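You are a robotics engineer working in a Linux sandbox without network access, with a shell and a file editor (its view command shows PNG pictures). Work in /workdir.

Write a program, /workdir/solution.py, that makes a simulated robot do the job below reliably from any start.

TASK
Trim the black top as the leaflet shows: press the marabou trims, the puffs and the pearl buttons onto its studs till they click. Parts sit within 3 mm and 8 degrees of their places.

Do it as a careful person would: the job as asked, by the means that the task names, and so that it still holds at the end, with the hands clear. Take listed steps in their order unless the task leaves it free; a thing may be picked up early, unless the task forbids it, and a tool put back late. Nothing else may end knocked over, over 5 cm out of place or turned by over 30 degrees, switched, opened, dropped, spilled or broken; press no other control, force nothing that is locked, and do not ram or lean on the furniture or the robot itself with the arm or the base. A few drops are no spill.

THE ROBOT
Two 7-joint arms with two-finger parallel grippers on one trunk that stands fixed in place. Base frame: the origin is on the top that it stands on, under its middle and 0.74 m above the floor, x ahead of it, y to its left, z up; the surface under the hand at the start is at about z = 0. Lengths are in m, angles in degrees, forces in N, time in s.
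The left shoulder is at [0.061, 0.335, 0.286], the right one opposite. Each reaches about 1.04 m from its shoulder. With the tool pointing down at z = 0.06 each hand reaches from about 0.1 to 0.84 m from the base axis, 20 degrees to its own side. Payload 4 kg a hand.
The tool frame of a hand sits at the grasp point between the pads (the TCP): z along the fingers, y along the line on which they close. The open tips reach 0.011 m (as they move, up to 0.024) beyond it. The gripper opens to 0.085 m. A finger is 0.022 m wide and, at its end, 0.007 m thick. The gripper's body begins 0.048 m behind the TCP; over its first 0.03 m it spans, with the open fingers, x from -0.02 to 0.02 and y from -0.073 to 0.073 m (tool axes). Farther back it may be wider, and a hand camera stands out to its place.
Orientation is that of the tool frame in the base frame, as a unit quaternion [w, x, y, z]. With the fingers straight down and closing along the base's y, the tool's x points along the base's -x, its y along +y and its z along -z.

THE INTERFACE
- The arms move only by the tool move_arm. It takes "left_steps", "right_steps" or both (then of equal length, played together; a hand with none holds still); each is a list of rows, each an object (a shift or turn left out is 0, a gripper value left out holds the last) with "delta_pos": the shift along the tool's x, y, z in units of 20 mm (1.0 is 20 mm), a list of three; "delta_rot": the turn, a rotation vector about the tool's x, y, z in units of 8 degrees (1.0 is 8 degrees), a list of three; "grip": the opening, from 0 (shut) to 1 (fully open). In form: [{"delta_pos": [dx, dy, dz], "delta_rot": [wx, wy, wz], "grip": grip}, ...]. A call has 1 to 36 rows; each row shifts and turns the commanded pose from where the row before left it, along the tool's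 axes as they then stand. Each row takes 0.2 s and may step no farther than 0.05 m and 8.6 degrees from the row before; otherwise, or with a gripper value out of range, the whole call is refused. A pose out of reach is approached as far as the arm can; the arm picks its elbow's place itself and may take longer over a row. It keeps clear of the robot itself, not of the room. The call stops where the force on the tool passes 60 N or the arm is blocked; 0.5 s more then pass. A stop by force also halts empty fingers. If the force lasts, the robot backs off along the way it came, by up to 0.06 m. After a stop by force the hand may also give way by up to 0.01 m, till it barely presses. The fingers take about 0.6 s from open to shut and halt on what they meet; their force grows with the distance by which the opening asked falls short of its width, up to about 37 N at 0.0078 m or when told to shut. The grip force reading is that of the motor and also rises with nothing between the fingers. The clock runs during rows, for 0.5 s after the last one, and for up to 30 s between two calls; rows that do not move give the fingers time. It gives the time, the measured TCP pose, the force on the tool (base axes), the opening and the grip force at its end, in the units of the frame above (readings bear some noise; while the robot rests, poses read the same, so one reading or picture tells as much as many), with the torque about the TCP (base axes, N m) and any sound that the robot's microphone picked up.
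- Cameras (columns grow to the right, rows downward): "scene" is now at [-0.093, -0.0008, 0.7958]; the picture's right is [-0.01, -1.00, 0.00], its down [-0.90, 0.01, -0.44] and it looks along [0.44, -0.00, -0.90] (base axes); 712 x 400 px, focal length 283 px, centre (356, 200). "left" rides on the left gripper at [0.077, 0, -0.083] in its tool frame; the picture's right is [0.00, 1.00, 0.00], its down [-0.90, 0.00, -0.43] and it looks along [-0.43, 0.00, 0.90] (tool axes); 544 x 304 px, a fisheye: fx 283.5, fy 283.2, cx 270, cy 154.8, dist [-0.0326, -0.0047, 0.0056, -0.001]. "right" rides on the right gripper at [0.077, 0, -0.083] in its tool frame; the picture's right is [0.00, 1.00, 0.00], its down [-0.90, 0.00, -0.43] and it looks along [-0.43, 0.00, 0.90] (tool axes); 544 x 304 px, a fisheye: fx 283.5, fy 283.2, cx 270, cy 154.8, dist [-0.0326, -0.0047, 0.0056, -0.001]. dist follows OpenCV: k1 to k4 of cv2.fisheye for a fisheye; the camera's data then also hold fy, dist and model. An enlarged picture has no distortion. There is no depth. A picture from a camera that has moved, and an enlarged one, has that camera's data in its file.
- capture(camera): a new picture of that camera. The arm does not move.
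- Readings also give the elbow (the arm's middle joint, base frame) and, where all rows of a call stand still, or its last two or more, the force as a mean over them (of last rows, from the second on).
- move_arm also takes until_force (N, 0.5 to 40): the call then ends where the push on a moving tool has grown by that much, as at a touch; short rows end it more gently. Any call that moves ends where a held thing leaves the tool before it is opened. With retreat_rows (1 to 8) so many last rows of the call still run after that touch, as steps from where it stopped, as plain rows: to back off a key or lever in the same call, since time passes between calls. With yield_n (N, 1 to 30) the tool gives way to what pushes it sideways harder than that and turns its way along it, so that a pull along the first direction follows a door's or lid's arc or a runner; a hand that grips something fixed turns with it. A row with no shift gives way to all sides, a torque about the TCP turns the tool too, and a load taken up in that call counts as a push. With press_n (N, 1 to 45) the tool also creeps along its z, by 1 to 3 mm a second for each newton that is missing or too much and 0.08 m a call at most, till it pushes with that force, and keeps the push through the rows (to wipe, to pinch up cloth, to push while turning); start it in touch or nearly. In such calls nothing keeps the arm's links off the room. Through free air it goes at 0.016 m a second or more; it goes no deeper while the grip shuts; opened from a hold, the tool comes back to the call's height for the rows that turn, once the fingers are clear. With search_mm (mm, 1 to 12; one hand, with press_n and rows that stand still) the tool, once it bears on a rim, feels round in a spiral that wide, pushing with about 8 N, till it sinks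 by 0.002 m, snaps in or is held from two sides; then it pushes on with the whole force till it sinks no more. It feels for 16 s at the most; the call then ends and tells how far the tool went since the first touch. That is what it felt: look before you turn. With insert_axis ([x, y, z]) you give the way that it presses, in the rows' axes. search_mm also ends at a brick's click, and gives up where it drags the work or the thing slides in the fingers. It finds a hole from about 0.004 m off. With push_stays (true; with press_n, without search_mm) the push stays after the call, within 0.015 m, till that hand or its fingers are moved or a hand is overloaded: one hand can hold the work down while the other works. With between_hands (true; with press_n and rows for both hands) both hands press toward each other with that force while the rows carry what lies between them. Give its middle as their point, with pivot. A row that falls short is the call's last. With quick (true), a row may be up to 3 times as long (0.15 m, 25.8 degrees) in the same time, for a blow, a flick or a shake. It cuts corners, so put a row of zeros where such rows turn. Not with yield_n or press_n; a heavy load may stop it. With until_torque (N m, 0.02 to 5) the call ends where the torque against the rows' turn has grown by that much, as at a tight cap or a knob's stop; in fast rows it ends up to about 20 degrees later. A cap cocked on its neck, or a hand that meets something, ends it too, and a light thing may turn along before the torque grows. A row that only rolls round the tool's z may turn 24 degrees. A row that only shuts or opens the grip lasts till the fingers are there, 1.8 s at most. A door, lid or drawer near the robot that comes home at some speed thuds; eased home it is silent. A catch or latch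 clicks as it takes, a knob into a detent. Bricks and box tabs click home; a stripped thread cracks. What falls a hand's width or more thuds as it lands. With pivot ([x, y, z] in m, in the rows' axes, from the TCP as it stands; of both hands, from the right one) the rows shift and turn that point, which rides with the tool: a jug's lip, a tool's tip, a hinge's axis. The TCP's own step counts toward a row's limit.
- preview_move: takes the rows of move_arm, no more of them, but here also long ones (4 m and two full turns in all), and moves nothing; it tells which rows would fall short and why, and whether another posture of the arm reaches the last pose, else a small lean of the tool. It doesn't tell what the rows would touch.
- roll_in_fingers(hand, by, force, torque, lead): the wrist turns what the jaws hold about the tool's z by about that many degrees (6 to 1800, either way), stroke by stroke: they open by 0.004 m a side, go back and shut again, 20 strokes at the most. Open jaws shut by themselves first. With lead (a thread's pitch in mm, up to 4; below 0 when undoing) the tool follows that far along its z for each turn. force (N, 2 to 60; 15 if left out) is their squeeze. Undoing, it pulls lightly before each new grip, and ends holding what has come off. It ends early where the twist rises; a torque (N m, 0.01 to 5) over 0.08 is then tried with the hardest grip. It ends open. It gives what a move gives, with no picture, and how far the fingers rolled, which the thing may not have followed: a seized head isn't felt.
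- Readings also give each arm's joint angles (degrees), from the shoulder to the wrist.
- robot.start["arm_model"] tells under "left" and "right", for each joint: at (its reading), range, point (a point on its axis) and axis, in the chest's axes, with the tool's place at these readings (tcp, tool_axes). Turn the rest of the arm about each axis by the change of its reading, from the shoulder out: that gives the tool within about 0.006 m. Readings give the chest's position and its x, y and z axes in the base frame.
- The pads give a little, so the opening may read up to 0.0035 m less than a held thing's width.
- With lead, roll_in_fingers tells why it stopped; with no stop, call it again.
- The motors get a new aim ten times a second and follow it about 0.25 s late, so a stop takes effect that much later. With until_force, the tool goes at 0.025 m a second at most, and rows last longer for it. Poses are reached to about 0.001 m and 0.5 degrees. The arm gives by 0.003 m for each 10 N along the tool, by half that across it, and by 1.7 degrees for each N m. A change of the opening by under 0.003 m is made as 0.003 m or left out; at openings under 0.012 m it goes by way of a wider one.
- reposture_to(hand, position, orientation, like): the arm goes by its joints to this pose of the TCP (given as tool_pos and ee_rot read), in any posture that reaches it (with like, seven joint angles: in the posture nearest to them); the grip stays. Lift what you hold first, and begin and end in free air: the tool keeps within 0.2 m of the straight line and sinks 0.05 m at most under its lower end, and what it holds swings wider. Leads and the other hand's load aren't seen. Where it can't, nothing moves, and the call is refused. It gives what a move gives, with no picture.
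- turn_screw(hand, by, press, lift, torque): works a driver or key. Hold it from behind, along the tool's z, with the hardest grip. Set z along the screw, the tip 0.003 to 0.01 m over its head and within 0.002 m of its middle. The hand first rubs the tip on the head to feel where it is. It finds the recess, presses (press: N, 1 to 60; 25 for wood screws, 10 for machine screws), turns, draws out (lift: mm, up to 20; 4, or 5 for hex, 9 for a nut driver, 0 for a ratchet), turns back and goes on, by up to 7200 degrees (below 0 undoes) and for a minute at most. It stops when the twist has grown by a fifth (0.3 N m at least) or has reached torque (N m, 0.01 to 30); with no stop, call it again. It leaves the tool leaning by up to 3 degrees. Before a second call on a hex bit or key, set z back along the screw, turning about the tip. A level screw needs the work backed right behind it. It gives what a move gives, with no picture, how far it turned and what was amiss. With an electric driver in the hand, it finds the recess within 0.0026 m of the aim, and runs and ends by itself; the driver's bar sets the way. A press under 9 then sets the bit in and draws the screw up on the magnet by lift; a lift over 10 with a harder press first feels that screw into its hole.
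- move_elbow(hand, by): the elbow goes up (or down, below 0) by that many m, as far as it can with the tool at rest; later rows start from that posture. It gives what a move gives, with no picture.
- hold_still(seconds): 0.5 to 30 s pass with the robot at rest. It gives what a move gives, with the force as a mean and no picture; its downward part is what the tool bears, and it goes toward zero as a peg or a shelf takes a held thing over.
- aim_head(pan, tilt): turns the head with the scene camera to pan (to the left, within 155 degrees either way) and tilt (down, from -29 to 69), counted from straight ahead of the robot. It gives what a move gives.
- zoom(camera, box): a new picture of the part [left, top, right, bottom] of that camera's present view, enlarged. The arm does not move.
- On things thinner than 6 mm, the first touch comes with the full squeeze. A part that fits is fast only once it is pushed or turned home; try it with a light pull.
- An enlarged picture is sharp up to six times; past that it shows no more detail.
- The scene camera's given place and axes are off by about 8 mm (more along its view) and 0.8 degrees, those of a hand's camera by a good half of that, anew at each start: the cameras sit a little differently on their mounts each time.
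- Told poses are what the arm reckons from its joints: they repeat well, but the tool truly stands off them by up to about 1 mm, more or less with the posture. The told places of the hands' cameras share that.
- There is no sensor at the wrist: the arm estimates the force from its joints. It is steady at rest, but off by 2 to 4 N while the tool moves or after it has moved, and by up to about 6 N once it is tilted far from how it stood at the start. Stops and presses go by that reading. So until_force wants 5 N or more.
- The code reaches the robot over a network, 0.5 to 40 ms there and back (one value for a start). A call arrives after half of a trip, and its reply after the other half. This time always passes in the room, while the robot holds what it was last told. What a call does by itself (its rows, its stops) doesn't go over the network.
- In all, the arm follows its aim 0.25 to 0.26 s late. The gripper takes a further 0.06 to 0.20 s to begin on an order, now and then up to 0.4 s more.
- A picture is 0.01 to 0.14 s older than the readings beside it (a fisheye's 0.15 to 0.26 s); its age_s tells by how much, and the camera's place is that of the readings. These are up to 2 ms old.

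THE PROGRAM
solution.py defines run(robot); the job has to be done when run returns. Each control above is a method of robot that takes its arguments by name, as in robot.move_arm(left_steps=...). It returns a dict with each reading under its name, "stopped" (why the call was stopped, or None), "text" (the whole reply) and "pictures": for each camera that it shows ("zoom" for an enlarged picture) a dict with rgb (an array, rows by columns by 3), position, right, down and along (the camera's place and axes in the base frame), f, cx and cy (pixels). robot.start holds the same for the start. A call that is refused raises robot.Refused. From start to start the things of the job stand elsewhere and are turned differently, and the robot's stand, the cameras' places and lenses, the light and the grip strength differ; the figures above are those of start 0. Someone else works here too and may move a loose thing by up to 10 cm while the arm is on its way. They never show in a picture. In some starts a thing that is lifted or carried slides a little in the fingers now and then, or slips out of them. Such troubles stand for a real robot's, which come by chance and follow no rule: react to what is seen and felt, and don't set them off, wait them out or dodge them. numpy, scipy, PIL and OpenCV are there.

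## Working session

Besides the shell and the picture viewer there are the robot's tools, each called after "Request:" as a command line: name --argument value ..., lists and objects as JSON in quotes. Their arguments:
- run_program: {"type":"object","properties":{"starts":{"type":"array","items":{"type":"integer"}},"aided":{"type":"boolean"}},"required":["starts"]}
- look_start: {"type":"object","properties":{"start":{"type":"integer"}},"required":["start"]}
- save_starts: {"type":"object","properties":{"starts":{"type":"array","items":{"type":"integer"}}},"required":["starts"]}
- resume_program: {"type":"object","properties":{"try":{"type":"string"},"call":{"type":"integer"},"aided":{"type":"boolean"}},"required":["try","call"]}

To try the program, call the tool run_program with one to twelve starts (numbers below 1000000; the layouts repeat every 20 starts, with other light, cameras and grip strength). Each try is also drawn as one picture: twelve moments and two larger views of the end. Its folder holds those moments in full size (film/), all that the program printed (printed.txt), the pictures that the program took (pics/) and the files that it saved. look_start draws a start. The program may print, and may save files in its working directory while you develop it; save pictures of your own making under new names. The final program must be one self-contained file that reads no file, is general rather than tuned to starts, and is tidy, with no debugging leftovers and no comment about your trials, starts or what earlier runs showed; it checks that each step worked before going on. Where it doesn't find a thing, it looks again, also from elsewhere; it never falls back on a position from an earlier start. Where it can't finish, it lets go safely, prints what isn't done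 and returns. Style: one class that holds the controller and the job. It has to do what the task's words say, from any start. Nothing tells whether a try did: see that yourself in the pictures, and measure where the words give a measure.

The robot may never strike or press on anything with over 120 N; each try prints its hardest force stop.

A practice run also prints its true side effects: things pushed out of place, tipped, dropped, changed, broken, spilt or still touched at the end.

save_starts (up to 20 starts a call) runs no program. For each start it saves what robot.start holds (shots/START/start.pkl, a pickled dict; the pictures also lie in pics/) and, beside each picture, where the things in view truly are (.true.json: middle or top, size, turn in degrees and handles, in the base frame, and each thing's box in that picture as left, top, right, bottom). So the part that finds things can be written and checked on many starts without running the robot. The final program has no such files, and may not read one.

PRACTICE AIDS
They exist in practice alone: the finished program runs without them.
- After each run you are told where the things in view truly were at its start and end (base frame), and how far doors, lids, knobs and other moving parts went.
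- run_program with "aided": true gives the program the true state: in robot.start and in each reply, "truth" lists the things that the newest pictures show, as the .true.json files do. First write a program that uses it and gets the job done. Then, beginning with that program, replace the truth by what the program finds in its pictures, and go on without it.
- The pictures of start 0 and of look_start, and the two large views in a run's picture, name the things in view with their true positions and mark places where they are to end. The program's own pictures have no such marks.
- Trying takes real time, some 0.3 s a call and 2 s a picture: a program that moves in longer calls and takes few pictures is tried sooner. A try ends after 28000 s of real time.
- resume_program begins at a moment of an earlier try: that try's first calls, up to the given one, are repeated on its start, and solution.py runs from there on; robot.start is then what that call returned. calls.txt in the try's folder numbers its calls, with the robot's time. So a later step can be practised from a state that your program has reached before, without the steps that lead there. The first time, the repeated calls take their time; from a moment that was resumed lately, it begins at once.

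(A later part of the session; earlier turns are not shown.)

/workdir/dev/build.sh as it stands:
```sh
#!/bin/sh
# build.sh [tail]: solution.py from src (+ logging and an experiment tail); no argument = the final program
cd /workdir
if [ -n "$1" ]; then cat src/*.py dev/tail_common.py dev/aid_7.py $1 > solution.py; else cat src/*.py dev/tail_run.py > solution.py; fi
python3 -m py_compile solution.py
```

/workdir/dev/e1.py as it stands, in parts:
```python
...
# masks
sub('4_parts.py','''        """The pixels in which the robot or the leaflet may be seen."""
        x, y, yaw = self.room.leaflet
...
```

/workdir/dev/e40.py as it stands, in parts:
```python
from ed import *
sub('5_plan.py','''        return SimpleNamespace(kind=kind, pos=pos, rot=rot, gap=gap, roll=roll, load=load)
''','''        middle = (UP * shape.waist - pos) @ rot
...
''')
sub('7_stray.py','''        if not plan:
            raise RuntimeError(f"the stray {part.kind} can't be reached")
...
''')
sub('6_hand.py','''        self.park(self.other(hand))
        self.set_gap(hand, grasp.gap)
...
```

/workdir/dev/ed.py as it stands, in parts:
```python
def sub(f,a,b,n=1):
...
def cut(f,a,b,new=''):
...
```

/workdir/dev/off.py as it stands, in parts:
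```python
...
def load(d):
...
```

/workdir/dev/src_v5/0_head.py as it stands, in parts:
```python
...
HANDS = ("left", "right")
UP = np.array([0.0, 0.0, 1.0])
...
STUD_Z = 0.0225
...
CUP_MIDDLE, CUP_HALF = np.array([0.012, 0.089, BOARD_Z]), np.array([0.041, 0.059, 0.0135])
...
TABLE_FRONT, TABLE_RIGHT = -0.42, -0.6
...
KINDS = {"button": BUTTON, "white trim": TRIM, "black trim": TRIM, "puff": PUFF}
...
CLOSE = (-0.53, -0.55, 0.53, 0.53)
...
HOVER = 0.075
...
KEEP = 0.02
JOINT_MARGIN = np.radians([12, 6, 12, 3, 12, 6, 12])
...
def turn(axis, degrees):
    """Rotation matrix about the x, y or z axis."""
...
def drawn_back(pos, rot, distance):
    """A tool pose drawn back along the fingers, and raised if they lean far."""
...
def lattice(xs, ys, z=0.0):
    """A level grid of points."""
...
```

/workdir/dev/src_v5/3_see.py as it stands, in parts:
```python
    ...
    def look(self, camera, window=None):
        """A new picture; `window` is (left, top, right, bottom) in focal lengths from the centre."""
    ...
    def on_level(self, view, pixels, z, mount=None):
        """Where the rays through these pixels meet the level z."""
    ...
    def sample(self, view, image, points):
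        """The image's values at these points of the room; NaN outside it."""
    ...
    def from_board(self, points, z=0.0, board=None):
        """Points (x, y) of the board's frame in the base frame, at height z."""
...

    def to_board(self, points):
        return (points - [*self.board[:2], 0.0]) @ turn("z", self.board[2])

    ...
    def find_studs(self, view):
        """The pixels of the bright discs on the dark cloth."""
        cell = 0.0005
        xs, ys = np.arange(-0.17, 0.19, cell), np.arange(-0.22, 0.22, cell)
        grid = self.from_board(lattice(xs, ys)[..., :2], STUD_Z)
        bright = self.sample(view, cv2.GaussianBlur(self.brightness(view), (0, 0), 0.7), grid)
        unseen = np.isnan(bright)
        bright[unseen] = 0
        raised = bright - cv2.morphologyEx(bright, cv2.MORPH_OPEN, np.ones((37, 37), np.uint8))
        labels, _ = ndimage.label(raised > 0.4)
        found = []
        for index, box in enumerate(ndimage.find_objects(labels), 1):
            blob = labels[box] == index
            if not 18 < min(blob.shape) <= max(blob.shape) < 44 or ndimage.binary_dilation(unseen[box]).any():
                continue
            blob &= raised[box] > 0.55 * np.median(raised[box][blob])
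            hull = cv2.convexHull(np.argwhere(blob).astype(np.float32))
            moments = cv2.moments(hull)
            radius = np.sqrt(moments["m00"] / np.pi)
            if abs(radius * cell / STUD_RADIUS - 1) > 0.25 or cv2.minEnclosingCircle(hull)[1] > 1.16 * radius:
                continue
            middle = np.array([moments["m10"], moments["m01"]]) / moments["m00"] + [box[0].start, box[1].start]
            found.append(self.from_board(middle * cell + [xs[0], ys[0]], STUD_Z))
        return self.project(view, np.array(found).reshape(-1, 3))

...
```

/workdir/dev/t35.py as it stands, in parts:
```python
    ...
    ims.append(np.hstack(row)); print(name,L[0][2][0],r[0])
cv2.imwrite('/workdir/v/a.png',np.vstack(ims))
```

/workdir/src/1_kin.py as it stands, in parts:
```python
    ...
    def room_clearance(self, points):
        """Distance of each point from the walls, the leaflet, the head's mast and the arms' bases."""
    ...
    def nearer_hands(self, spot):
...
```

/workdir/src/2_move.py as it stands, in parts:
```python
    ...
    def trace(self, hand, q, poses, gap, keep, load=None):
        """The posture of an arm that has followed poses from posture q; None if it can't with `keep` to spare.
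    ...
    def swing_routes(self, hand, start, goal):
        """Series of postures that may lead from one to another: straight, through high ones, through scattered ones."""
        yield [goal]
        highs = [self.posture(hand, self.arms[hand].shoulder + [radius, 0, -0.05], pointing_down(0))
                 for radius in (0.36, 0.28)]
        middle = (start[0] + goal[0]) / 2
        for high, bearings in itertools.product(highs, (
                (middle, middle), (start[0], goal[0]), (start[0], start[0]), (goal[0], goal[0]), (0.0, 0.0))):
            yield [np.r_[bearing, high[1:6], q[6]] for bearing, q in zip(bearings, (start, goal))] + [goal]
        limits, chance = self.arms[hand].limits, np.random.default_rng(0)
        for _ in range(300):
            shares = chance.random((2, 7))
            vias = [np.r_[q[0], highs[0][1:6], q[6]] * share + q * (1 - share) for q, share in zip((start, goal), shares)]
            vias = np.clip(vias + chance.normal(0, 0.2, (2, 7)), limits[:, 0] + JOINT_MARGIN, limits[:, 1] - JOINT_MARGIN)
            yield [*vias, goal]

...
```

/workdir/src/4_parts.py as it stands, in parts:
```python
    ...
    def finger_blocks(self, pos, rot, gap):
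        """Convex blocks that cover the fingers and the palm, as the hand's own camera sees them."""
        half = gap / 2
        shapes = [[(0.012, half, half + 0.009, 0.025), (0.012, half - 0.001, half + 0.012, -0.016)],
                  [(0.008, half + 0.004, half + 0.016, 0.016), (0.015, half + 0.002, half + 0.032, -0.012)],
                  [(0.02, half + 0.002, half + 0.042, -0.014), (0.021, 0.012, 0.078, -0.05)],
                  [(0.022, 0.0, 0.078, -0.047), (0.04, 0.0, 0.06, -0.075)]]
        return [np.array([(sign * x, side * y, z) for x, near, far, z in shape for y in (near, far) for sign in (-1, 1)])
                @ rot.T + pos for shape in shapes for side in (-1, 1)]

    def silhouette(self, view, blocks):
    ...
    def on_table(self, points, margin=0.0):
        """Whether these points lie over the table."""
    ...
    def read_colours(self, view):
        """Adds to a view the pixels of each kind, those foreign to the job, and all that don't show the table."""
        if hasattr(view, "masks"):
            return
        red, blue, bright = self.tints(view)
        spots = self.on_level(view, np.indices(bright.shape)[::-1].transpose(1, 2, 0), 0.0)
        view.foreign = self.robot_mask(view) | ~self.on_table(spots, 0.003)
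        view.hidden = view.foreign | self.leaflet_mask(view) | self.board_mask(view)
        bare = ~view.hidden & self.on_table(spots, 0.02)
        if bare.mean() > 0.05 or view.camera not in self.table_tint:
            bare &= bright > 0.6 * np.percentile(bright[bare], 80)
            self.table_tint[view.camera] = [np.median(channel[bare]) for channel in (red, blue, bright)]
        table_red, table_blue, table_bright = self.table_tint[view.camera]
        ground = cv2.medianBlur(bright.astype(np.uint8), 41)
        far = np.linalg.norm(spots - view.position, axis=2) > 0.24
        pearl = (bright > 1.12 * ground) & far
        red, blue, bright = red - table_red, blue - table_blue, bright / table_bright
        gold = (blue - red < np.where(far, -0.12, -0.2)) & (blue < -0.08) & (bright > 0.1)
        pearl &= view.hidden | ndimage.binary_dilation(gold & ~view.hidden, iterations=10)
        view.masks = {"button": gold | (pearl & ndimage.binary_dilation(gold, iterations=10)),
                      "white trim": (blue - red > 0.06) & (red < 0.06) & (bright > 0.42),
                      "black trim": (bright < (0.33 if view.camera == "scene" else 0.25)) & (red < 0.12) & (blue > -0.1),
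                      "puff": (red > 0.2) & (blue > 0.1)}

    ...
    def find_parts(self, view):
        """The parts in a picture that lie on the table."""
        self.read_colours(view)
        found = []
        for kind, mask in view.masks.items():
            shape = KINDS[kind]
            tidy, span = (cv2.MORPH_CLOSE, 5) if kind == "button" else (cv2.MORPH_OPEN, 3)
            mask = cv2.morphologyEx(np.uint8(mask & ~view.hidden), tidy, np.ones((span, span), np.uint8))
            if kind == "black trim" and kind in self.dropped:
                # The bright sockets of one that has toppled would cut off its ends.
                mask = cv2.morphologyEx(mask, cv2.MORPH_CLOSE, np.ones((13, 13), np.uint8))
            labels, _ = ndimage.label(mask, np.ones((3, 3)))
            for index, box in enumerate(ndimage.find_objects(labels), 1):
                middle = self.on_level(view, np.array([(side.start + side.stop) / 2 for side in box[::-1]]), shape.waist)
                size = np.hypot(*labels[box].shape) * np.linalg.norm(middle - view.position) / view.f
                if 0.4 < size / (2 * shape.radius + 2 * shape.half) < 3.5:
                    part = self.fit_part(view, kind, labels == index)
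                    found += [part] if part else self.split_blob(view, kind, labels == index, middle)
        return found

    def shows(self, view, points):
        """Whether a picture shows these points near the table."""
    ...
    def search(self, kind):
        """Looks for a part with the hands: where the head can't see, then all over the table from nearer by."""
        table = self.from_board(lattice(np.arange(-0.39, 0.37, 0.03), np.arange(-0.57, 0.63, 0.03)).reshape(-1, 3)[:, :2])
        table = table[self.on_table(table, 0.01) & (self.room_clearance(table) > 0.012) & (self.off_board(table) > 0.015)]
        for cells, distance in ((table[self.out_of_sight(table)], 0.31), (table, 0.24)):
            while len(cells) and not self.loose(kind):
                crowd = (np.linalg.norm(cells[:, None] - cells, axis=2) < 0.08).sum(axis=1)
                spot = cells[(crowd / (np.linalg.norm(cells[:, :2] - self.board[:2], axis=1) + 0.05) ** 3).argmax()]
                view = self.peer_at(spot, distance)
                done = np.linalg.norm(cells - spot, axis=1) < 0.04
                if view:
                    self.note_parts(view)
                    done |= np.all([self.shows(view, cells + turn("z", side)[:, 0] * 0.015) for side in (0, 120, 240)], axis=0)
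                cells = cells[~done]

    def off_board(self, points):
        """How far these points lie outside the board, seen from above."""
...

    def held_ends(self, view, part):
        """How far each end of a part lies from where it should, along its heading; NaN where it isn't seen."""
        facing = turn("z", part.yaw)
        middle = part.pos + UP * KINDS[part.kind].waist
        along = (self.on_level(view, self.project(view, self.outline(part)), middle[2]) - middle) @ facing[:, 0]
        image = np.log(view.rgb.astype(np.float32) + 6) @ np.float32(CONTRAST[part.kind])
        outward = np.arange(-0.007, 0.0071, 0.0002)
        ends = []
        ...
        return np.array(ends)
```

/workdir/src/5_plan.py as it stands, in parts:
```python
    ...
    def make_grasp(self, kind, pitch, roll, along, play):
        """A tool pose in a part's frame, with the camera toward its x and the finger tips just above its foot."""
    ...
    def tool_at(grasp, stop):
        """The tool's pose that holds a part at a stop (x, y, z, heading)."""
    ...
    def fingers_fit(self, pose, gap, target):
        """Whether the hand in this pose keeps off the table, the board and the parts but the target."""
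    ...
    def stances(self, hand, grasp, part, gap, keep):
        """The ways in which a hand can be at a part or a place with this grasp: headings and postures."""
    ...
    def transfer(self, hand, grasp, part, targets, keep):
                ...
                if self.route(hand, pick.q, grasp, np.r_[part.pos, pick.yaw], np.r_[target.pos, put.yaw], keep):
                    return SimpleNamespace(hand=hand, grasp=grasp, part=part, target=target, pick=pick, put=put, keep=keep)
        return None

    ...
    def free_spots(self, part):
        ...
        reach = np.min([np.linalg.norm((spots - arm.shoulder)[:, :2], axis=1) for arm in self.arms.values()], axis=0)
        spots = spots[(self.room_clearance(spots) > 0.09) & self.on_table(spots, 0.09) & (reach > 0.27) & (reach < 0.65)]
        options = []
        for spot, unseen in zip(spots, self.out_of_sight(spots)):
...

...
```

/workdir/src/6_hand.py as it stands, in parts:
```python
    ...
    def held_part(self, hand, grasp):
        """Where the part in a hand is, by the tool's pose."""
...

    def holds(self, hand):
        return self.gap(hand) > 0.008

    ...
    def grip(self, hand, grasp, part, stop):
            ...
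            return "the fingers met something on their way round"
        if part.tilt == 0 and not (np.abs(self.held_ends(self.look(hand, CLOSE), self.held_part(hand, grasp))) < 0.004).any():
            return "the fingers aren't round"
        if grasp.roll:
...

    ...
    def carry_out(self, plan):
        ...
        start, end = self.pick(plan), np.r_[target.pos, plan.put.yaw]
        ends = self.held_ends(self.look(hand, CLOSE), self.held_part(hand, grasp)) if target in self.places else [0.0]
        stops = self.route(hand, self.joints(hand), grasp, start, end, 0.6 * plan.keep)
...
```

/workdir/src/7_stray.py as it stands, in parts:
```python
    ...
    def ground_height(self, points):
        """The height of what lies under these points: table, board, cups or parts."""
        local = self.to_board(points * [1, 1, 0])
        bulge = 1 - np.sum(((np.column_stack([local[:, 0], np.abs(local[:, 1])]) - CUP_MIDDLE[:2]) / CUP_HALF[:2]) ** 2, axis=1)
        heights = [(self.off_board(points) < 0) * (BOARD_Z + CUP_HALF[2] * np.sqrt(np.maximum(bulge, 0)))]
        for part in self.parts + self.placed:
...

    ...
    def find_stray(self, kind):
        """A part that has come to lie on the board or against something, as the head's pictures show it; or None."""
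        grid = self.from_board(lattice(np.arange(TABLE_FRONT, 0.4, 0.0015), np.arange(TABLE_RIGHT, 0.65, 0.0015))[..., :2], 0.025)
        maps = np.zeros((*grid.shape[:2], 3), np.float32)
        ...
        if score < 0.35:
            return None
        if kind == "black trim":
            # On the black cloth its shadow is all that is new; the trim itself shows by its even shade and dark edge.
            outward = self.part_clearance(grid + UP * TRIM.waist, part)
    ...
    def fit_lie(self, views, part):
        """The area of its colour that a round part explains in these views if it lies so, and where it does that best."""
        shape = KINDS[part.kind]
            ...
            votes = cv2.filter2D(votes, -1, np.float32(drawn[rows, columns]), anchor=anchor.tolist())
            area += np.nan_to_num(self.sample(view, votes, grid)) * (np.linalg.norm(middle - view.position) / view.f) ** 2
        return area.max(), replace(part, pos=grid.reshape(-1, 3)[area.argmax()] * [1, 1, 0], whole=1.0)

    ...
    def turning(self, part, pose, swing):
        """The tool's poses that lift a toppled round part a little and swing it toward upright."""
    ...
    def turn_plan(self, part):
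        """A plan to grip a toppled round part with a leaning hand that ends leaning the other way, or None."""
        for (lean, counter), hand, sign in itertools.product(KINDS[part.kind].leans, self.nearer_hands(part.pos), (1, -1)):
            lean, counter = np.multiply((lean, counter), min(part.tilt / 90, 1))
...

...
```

```bash
cd /workdir/dev; python3 - <<'E'
from ed import *
cut('2_move.py','        limits, chance =','            yield [*vias, goal]','''        low, high = self.arms[hand].limits.T + [JOINT_MARGIN, -JOINT_MARGIN]
        ends = np.array([start, goal])
        raised = np.array([np.r_[q[0], highs[0][1:6], q[6]] for q in ends])
        chance = np.random.default_rng(0)
        for _ in range(300):
            vias = np.clip(ends + (raised - ends) * chance.random((2, 7)) + chance.normal(0, 0.2, (2, 7)), low, high)
''')
sub('4_parts.py','''        return [np.array([(sign * x, side * y, z) for x, near, far, z in shape for y in (near, far) for sign in (-1, 1)])
                @ rot.T + pos for shape in shapes for side in (-1, 1)]
''','''        blocks = [np.array([(sign * x, y, z) for x, near, far, z in shape for y in (near, far) for sign in (-1, 1)])
                  for shape in shapes]
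        return [block * [1, side, 1] @ rot.T + pos for block in blocks for side in (-1, 1)]
''')
sub('4_parts.py','''        view.masks = {"button"''','''        dark = bright < (0.25 if view.camera in HANDS else 0.33)
        view.masks = {"button"''')
sub('4_parts.py','(bright < (0.33 if view.camera == "scene" else 0.25)) & (red','dark & (red')
sub('4_parts.py','''                middle = self.on_level(view, np.array([(side.start + side.stop) / 2 for side in box[::-1]]), shape.waist)
''','''                pixel = np.array([(side.start + side.stop) / 2 for side in box[::-1]])
                middle = self.on_level(view, pixel, shape.waist)
''')
cut('4_parts.py','        table = self.from_board(lattice(np.arange(-0.39','        for cells, distance','''        table = self.board_grid(np.arange(-0.39, 0.37, 0.03), np.arange(-0.57, 0.63, 0.03)).reshape(-1, 3)
        table = table[self.on_table(table, 0.01) & (self.room_clearance(table) > 0.012)]
        table = table[self.off_board(table) > 0.015]
        around = [turn("z", side)[:, 0] * 0.015 for side in (0, 120, 240)]
''')
sub('4_parts.py','np.all([self.shows(view, cells + turn("z", side)[:, 0] * 0.015) for side in (0, 120, 240)], axis=0)','np.all([self.shows(view, cells + step) for step in around], axis=0)')
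sub('3_see.py','''    def to_board(self''','''    def board_grid(self, xs, ys, z=0.0):
        """A level grid of points along the board's axes."""
        return self.from_board(lattice(xs, ys)[..., :2], z)

    def to_board(self''')
sub('3_see.py','self.from_board(lattice(xs, ys)[..., :2], STUD_Z)','self.board_grid(xs, ys, STUD_Z)')
sub('7_stray.py','self.from_board(lattice(np.arange(TABLE_FRONT, 0.4, 0.0015), np.arange(TABLE_RIGHT, 0.65, 0.0015))[..., :2], 0.025)','self.board_grid(np.arange(TABLE_FRONT, 0.4, 0.0015), np.arange(TABLE_RIGHT, 0.65, 0.0015), 0.025)')
sub('5_plan.py','''pick=pick, put=put, keep=keep)''','''keep=keep,
                                           pick=pick, put=put)''')
sub('5_plan.py','''        spots = spots[(self.room_clearance(spots) > 0.09) & self.on_table(spots, 0.09) & (reach > 0.27) & (reach < 0.65)]
''','''        spots = spots[(reach > 0.27) & (reach < 0.65)]
        spots = spots[(self.room_clearance(spots) > 0.09) & self.on_table(spots, 0.09)]
''')
sub('6_hand.py','''        if part.tilt == 0 and not (np.abs(self.held_ends(self.look(hand, CLOSE), self.held_part(hand, grasp))) < 0.004).any():
''','''        if part.tilt == 0 and not (np.abs(self.held_ends(hand, grasp)) < 0.004).any():
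''')
sub('6_hand.py','self.held_ends(self.look(hand, CLOSE), self.held_part(hand, grasp)) if','self.held_ends(hand, grasp) if')
s=open('/workdir/src/4_parts.py').read(); i=s.index('    def held_ends('); he=s[i:]; open('/workdir/src/4_parts.py','w').write(s[:i].rstrip()+'\n')
he=he.replace('def held_ends(self, view, part):','def held_ends(self, hand, grasp):').replace('''        """How far each end of a part lies from where it should, along its heading; NaN where it isn't seen."""
''','''        """How far each end of the part between the fingers lies from where it should; NaN where it isn't seen."""
        view, part = self.look(hand, CLOSE), self.held_part(hand, grasp)
''')
sub('6_hand.py','    def holds(self',he+'\n    def holds(self')
sub('7_stray.py','''        local = self.to_board(points * [1, 1, 0])
        bulge = 1 - np.sum(((np.column_stack([local[:, 0], np.abs(local[:, 1])]) - CUP_MIDDLE[:2]) / CUP_HALF[:2]) ** 2, axis=1)
''','''        x, y, _ = self.to_board(points).T
        bulge = 1 - np.sum(((np.column_stack([x, np.abs(y)]) - CUP_MIDDLE[:2]) / CUP_HALF[:2]) ** 2, axis=1)
''')
sub('7_stray.py','''"""The area of its colour that a round part explains in these views if it lies so, and where it does that best."""''','''"""The largest area of its colour that a round part explains in these views if it lies so, and where."""''')
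sub('7_stray.py','''            area += np.nan_to_num(self.sample(view, votes, grid)) * (np.linalg.norm(middle - view.position) / view.f) ** 2
''','''            pixel = np.linalg.norm(middle - view.position) / view.f
            area += np.nan_to_num(self.sample(view, votes, grid)) * pixel ** 2
''')
cut('7_stray.py','        for (lean, counter), hand, sign','        return None\n\n    def turn_over','''        for leans, hand, sign in itertools.product(KINDS[part.kind].leans, self.nearer_hands(part.pos), (1, -1)):
            lean, counter = np.multiply(leans, min(part.tilt / 90, 1))
            grasp, swing = self.make_grasp(part.kind, sign * lean, 0, 0, 0.014), lean + counter
            for pick in sorted(self.stances(hand, grasp, part, grasp.gap, KEEP), key=lambda stance: stance.cost):
                start = self.tool_at(grasp, np.r_[part.pos, pick.yaw])
                for yaw in (pick.yaw, pick.yaw + 180) if part.tilt == 180 else (part.yaw,):
                    poses = self.turning(replace(part, yaw=yaw), start, swing)
                    pos, rot = poses[-1]
                    poses.append(drawn_back(pos, rot, HOVER))
                    if (-rot[2, 2] > np.cos(np.radians(counter + 2))
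                            and self.fingers_fit((pos - UP * 0.002, rot), grasp.gap, part)
                            and self.trace(hand, pick.q, poses, grasp.gap, KEEP) is not None):
                        return SimpleNamespace(hand=hand, grasp=grasp, part=part, pick=pick, yaw=yaw, swing=swing)
''')
E
sed -i 's/wrap_(.held_ends.,None,lambda r,v,p:/wrap_("held_ends",None,lambda r,v,p:/' aid_7.py; cd ..; sh dev/build.sh; awk 'length>120{print FILENAME":"FNR": "$0}' src/*.py; cd dev; python3 t6.py | tail -3; python3 t28.py | tail -14; python3 t27.py | tail -5
```

```text
17 n=11 b=[0.316 0.   ]  buR buR buR whL whR whL-25> whL blR blR blL10 puL puR 1.5s
18 n=11 b=[0.316 0.1  ]  buR buR buR whL whL whL blR10 blL blR-10 puL puL10 2.5s
19 n=11 b=[0.366 0.   ]  buR buR buR whL whL whL-17> whL blR blR blL-10 puL puL 1.6s
030s23 6.99 Part(kind='button', pos=array([ 0.3475, -0.2215,  0.    ]), yaw=0, whole=1.0, tilt=180) [([0.347, -0.22, 0.007], 180)]
030s52 2.69 Part(kind='button', pos=array([ 0.4945, -0.218 ,  0.    ]), yaw=264, whole=1.0, tilt=90) [([0.484, -0.319, 0.007], 0), ([0.495, -0.218, 0.01], 90)]
030s25 0.0 Part(kind='button', pos=array([ 0.3325, -0.2965,  0.    ]), yaw=156, whole=1.0, tilt=90) [([0.244, -0.502, 0.007], 0)]
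030s49 0.0 Part(kind='button', pos=array([ 0.3745, -0.197 ,  0.    ]), yaw=120, whole=1.0, tilt=90) [([0.45, -0.276, 0.01], 90)]
030_start52 puff true 180 got 180 0 [1.1 0.9] {0: 4.12, 45: 2.69, 90: 1.44, 135: 3.08, 180: 5.77}  4.3
030_start52 puff true 90 got 90 240 [0.  0.9] {0: 4.24, 45: 5.67, 90: 6.93, 135: 5.11, 180: 2.38}  4.3
030_start52 puff true 0 got 0 0 [-0.  1.] {0: 7.84, 45: 6.44, 90: 5.23, 135: 5.48, 180: 5.66}  4.2
030_start54 button true 0 got 0 0 [-1.9 -1. ] {0: 3.94, 90: -2.35, 180: -2.51}  1.7
030_start54 puff true 0 got 0 0 [-0.6 -0.4] {0: 7.97, 45: 6.37, 90: 5.1, 135: 5.69, 180: 5.89}  4.3Traceback (most recent call last):
  File "/workdir/dev/t28.py", line 27, in <module>
    p=t.find_stray(kind); t.match_shape=ms
  File "src", line 1429, in find_stray
AttributeError: 'types.SimpleNamespace' object has no attribute 'masks'
```

```bash
cd /workdir/dev; cat > t37.py <<'E'
from off import *
ims={}
for d in sorted(glob.glob('/workdir/runs/0[0-3]*_start*/data.pkl')):
    s=int(d.split('start')[1].split('/')[0])%20
    if s in ims: continue
    try:
        D=pickle.load(open(d,'rb'))
        if not D.get('room'): continue
    except Exception: continue
    s_,t,V,D=load(d[:-9]); v=[v for v in V if v.camera=='scene'][2]
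    x,y,yaw=D['room']['leaflet']
    a,b=np.meshgrid(np.linspace(0,1,230),np.linspace(1,-1,320),indexing='ij')
    P=np.stack([.055-a*(.055+.0965),b*.21,.265*(1-a)],-1)@turn('z',yaw).T+[x,y,0]
    im=np.nan_to_num(t.sample(v,v.rgb.astype('f4'),P)).astype('u1')[...,::-1].copy(); cv2.putText(im,str(s),(280,20),0,.6,(0,0,255),2); ims[s]=im
print(sorted(ims)); L=[ims[k] for k in sorted(ims)]; L+=[L[0]*0]*(-len(L)%5)
cv2.imwrite('/workdir/v/a.png',np.vstack([np.hstack(L[i:i+5]) for i in range(0,len(L),5)]))
E
python3 t37.py
```

```text
[0, 1, 2, 3, 4, 5, 6, 7, 8, 9, 10, 11, 12, 13, 14, 15, 16, 17, 18, 19]
```

View /workdir/v/a.png

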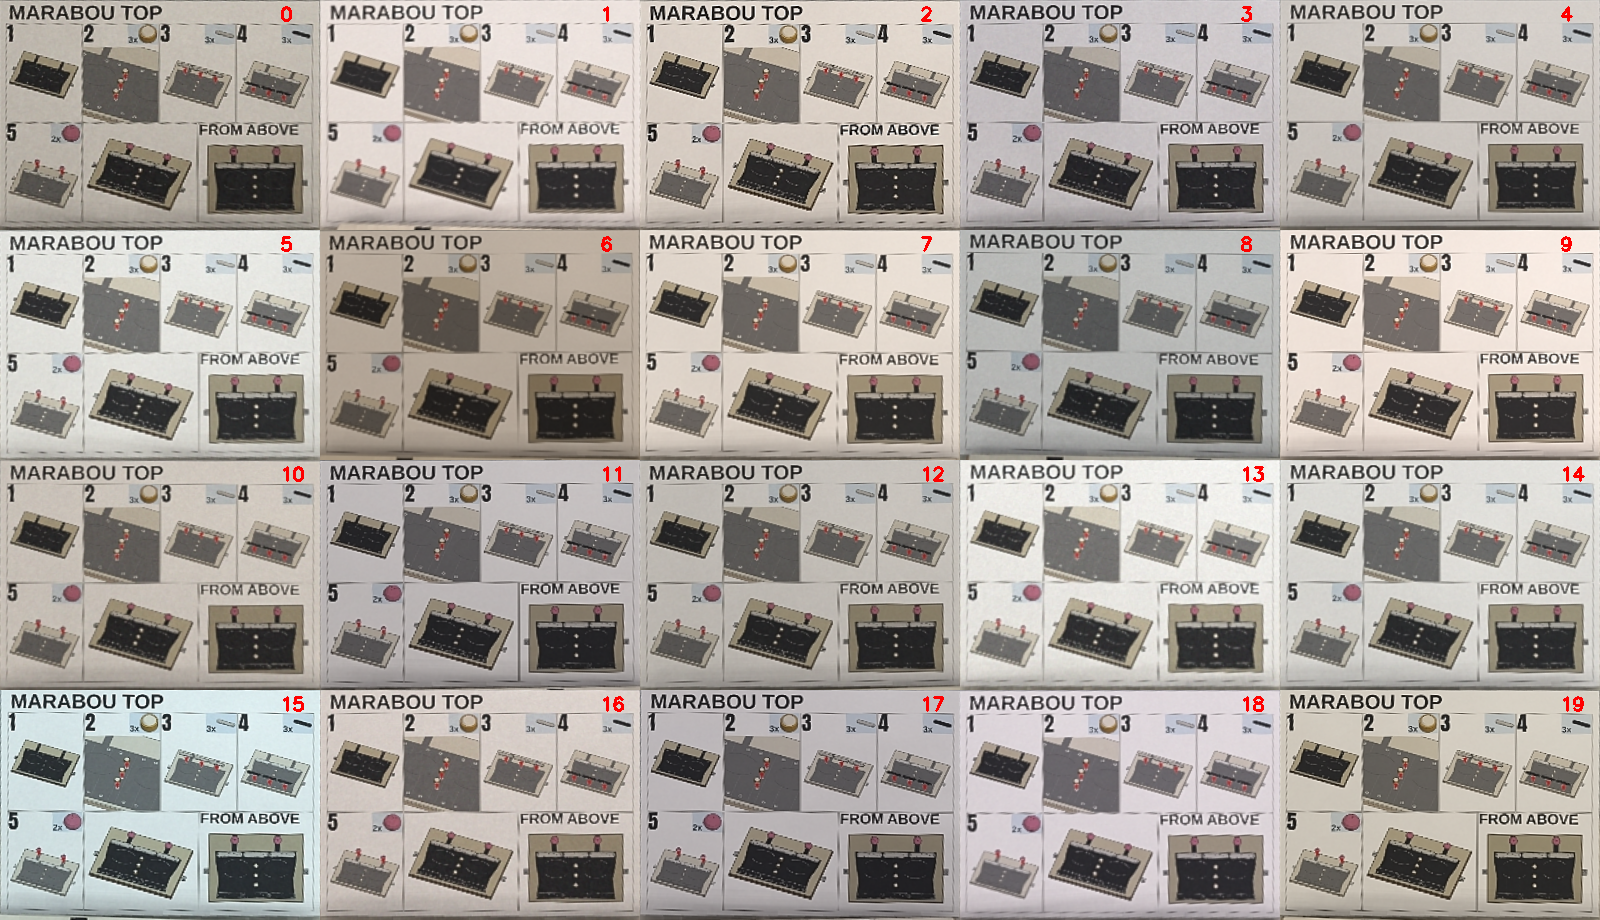

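```bash
cd /workdir; cp -r src dev/src_v6; sh dev/build.sh; cp solution.py dev/final_v6.py; tail -5 solution.py
```

```text
        print(f"Not done: {', '.join(missing)}." if missing else "All parts have clicked onto their studs.")


def run(robot):
    TopTrimmer(robot).work()
```

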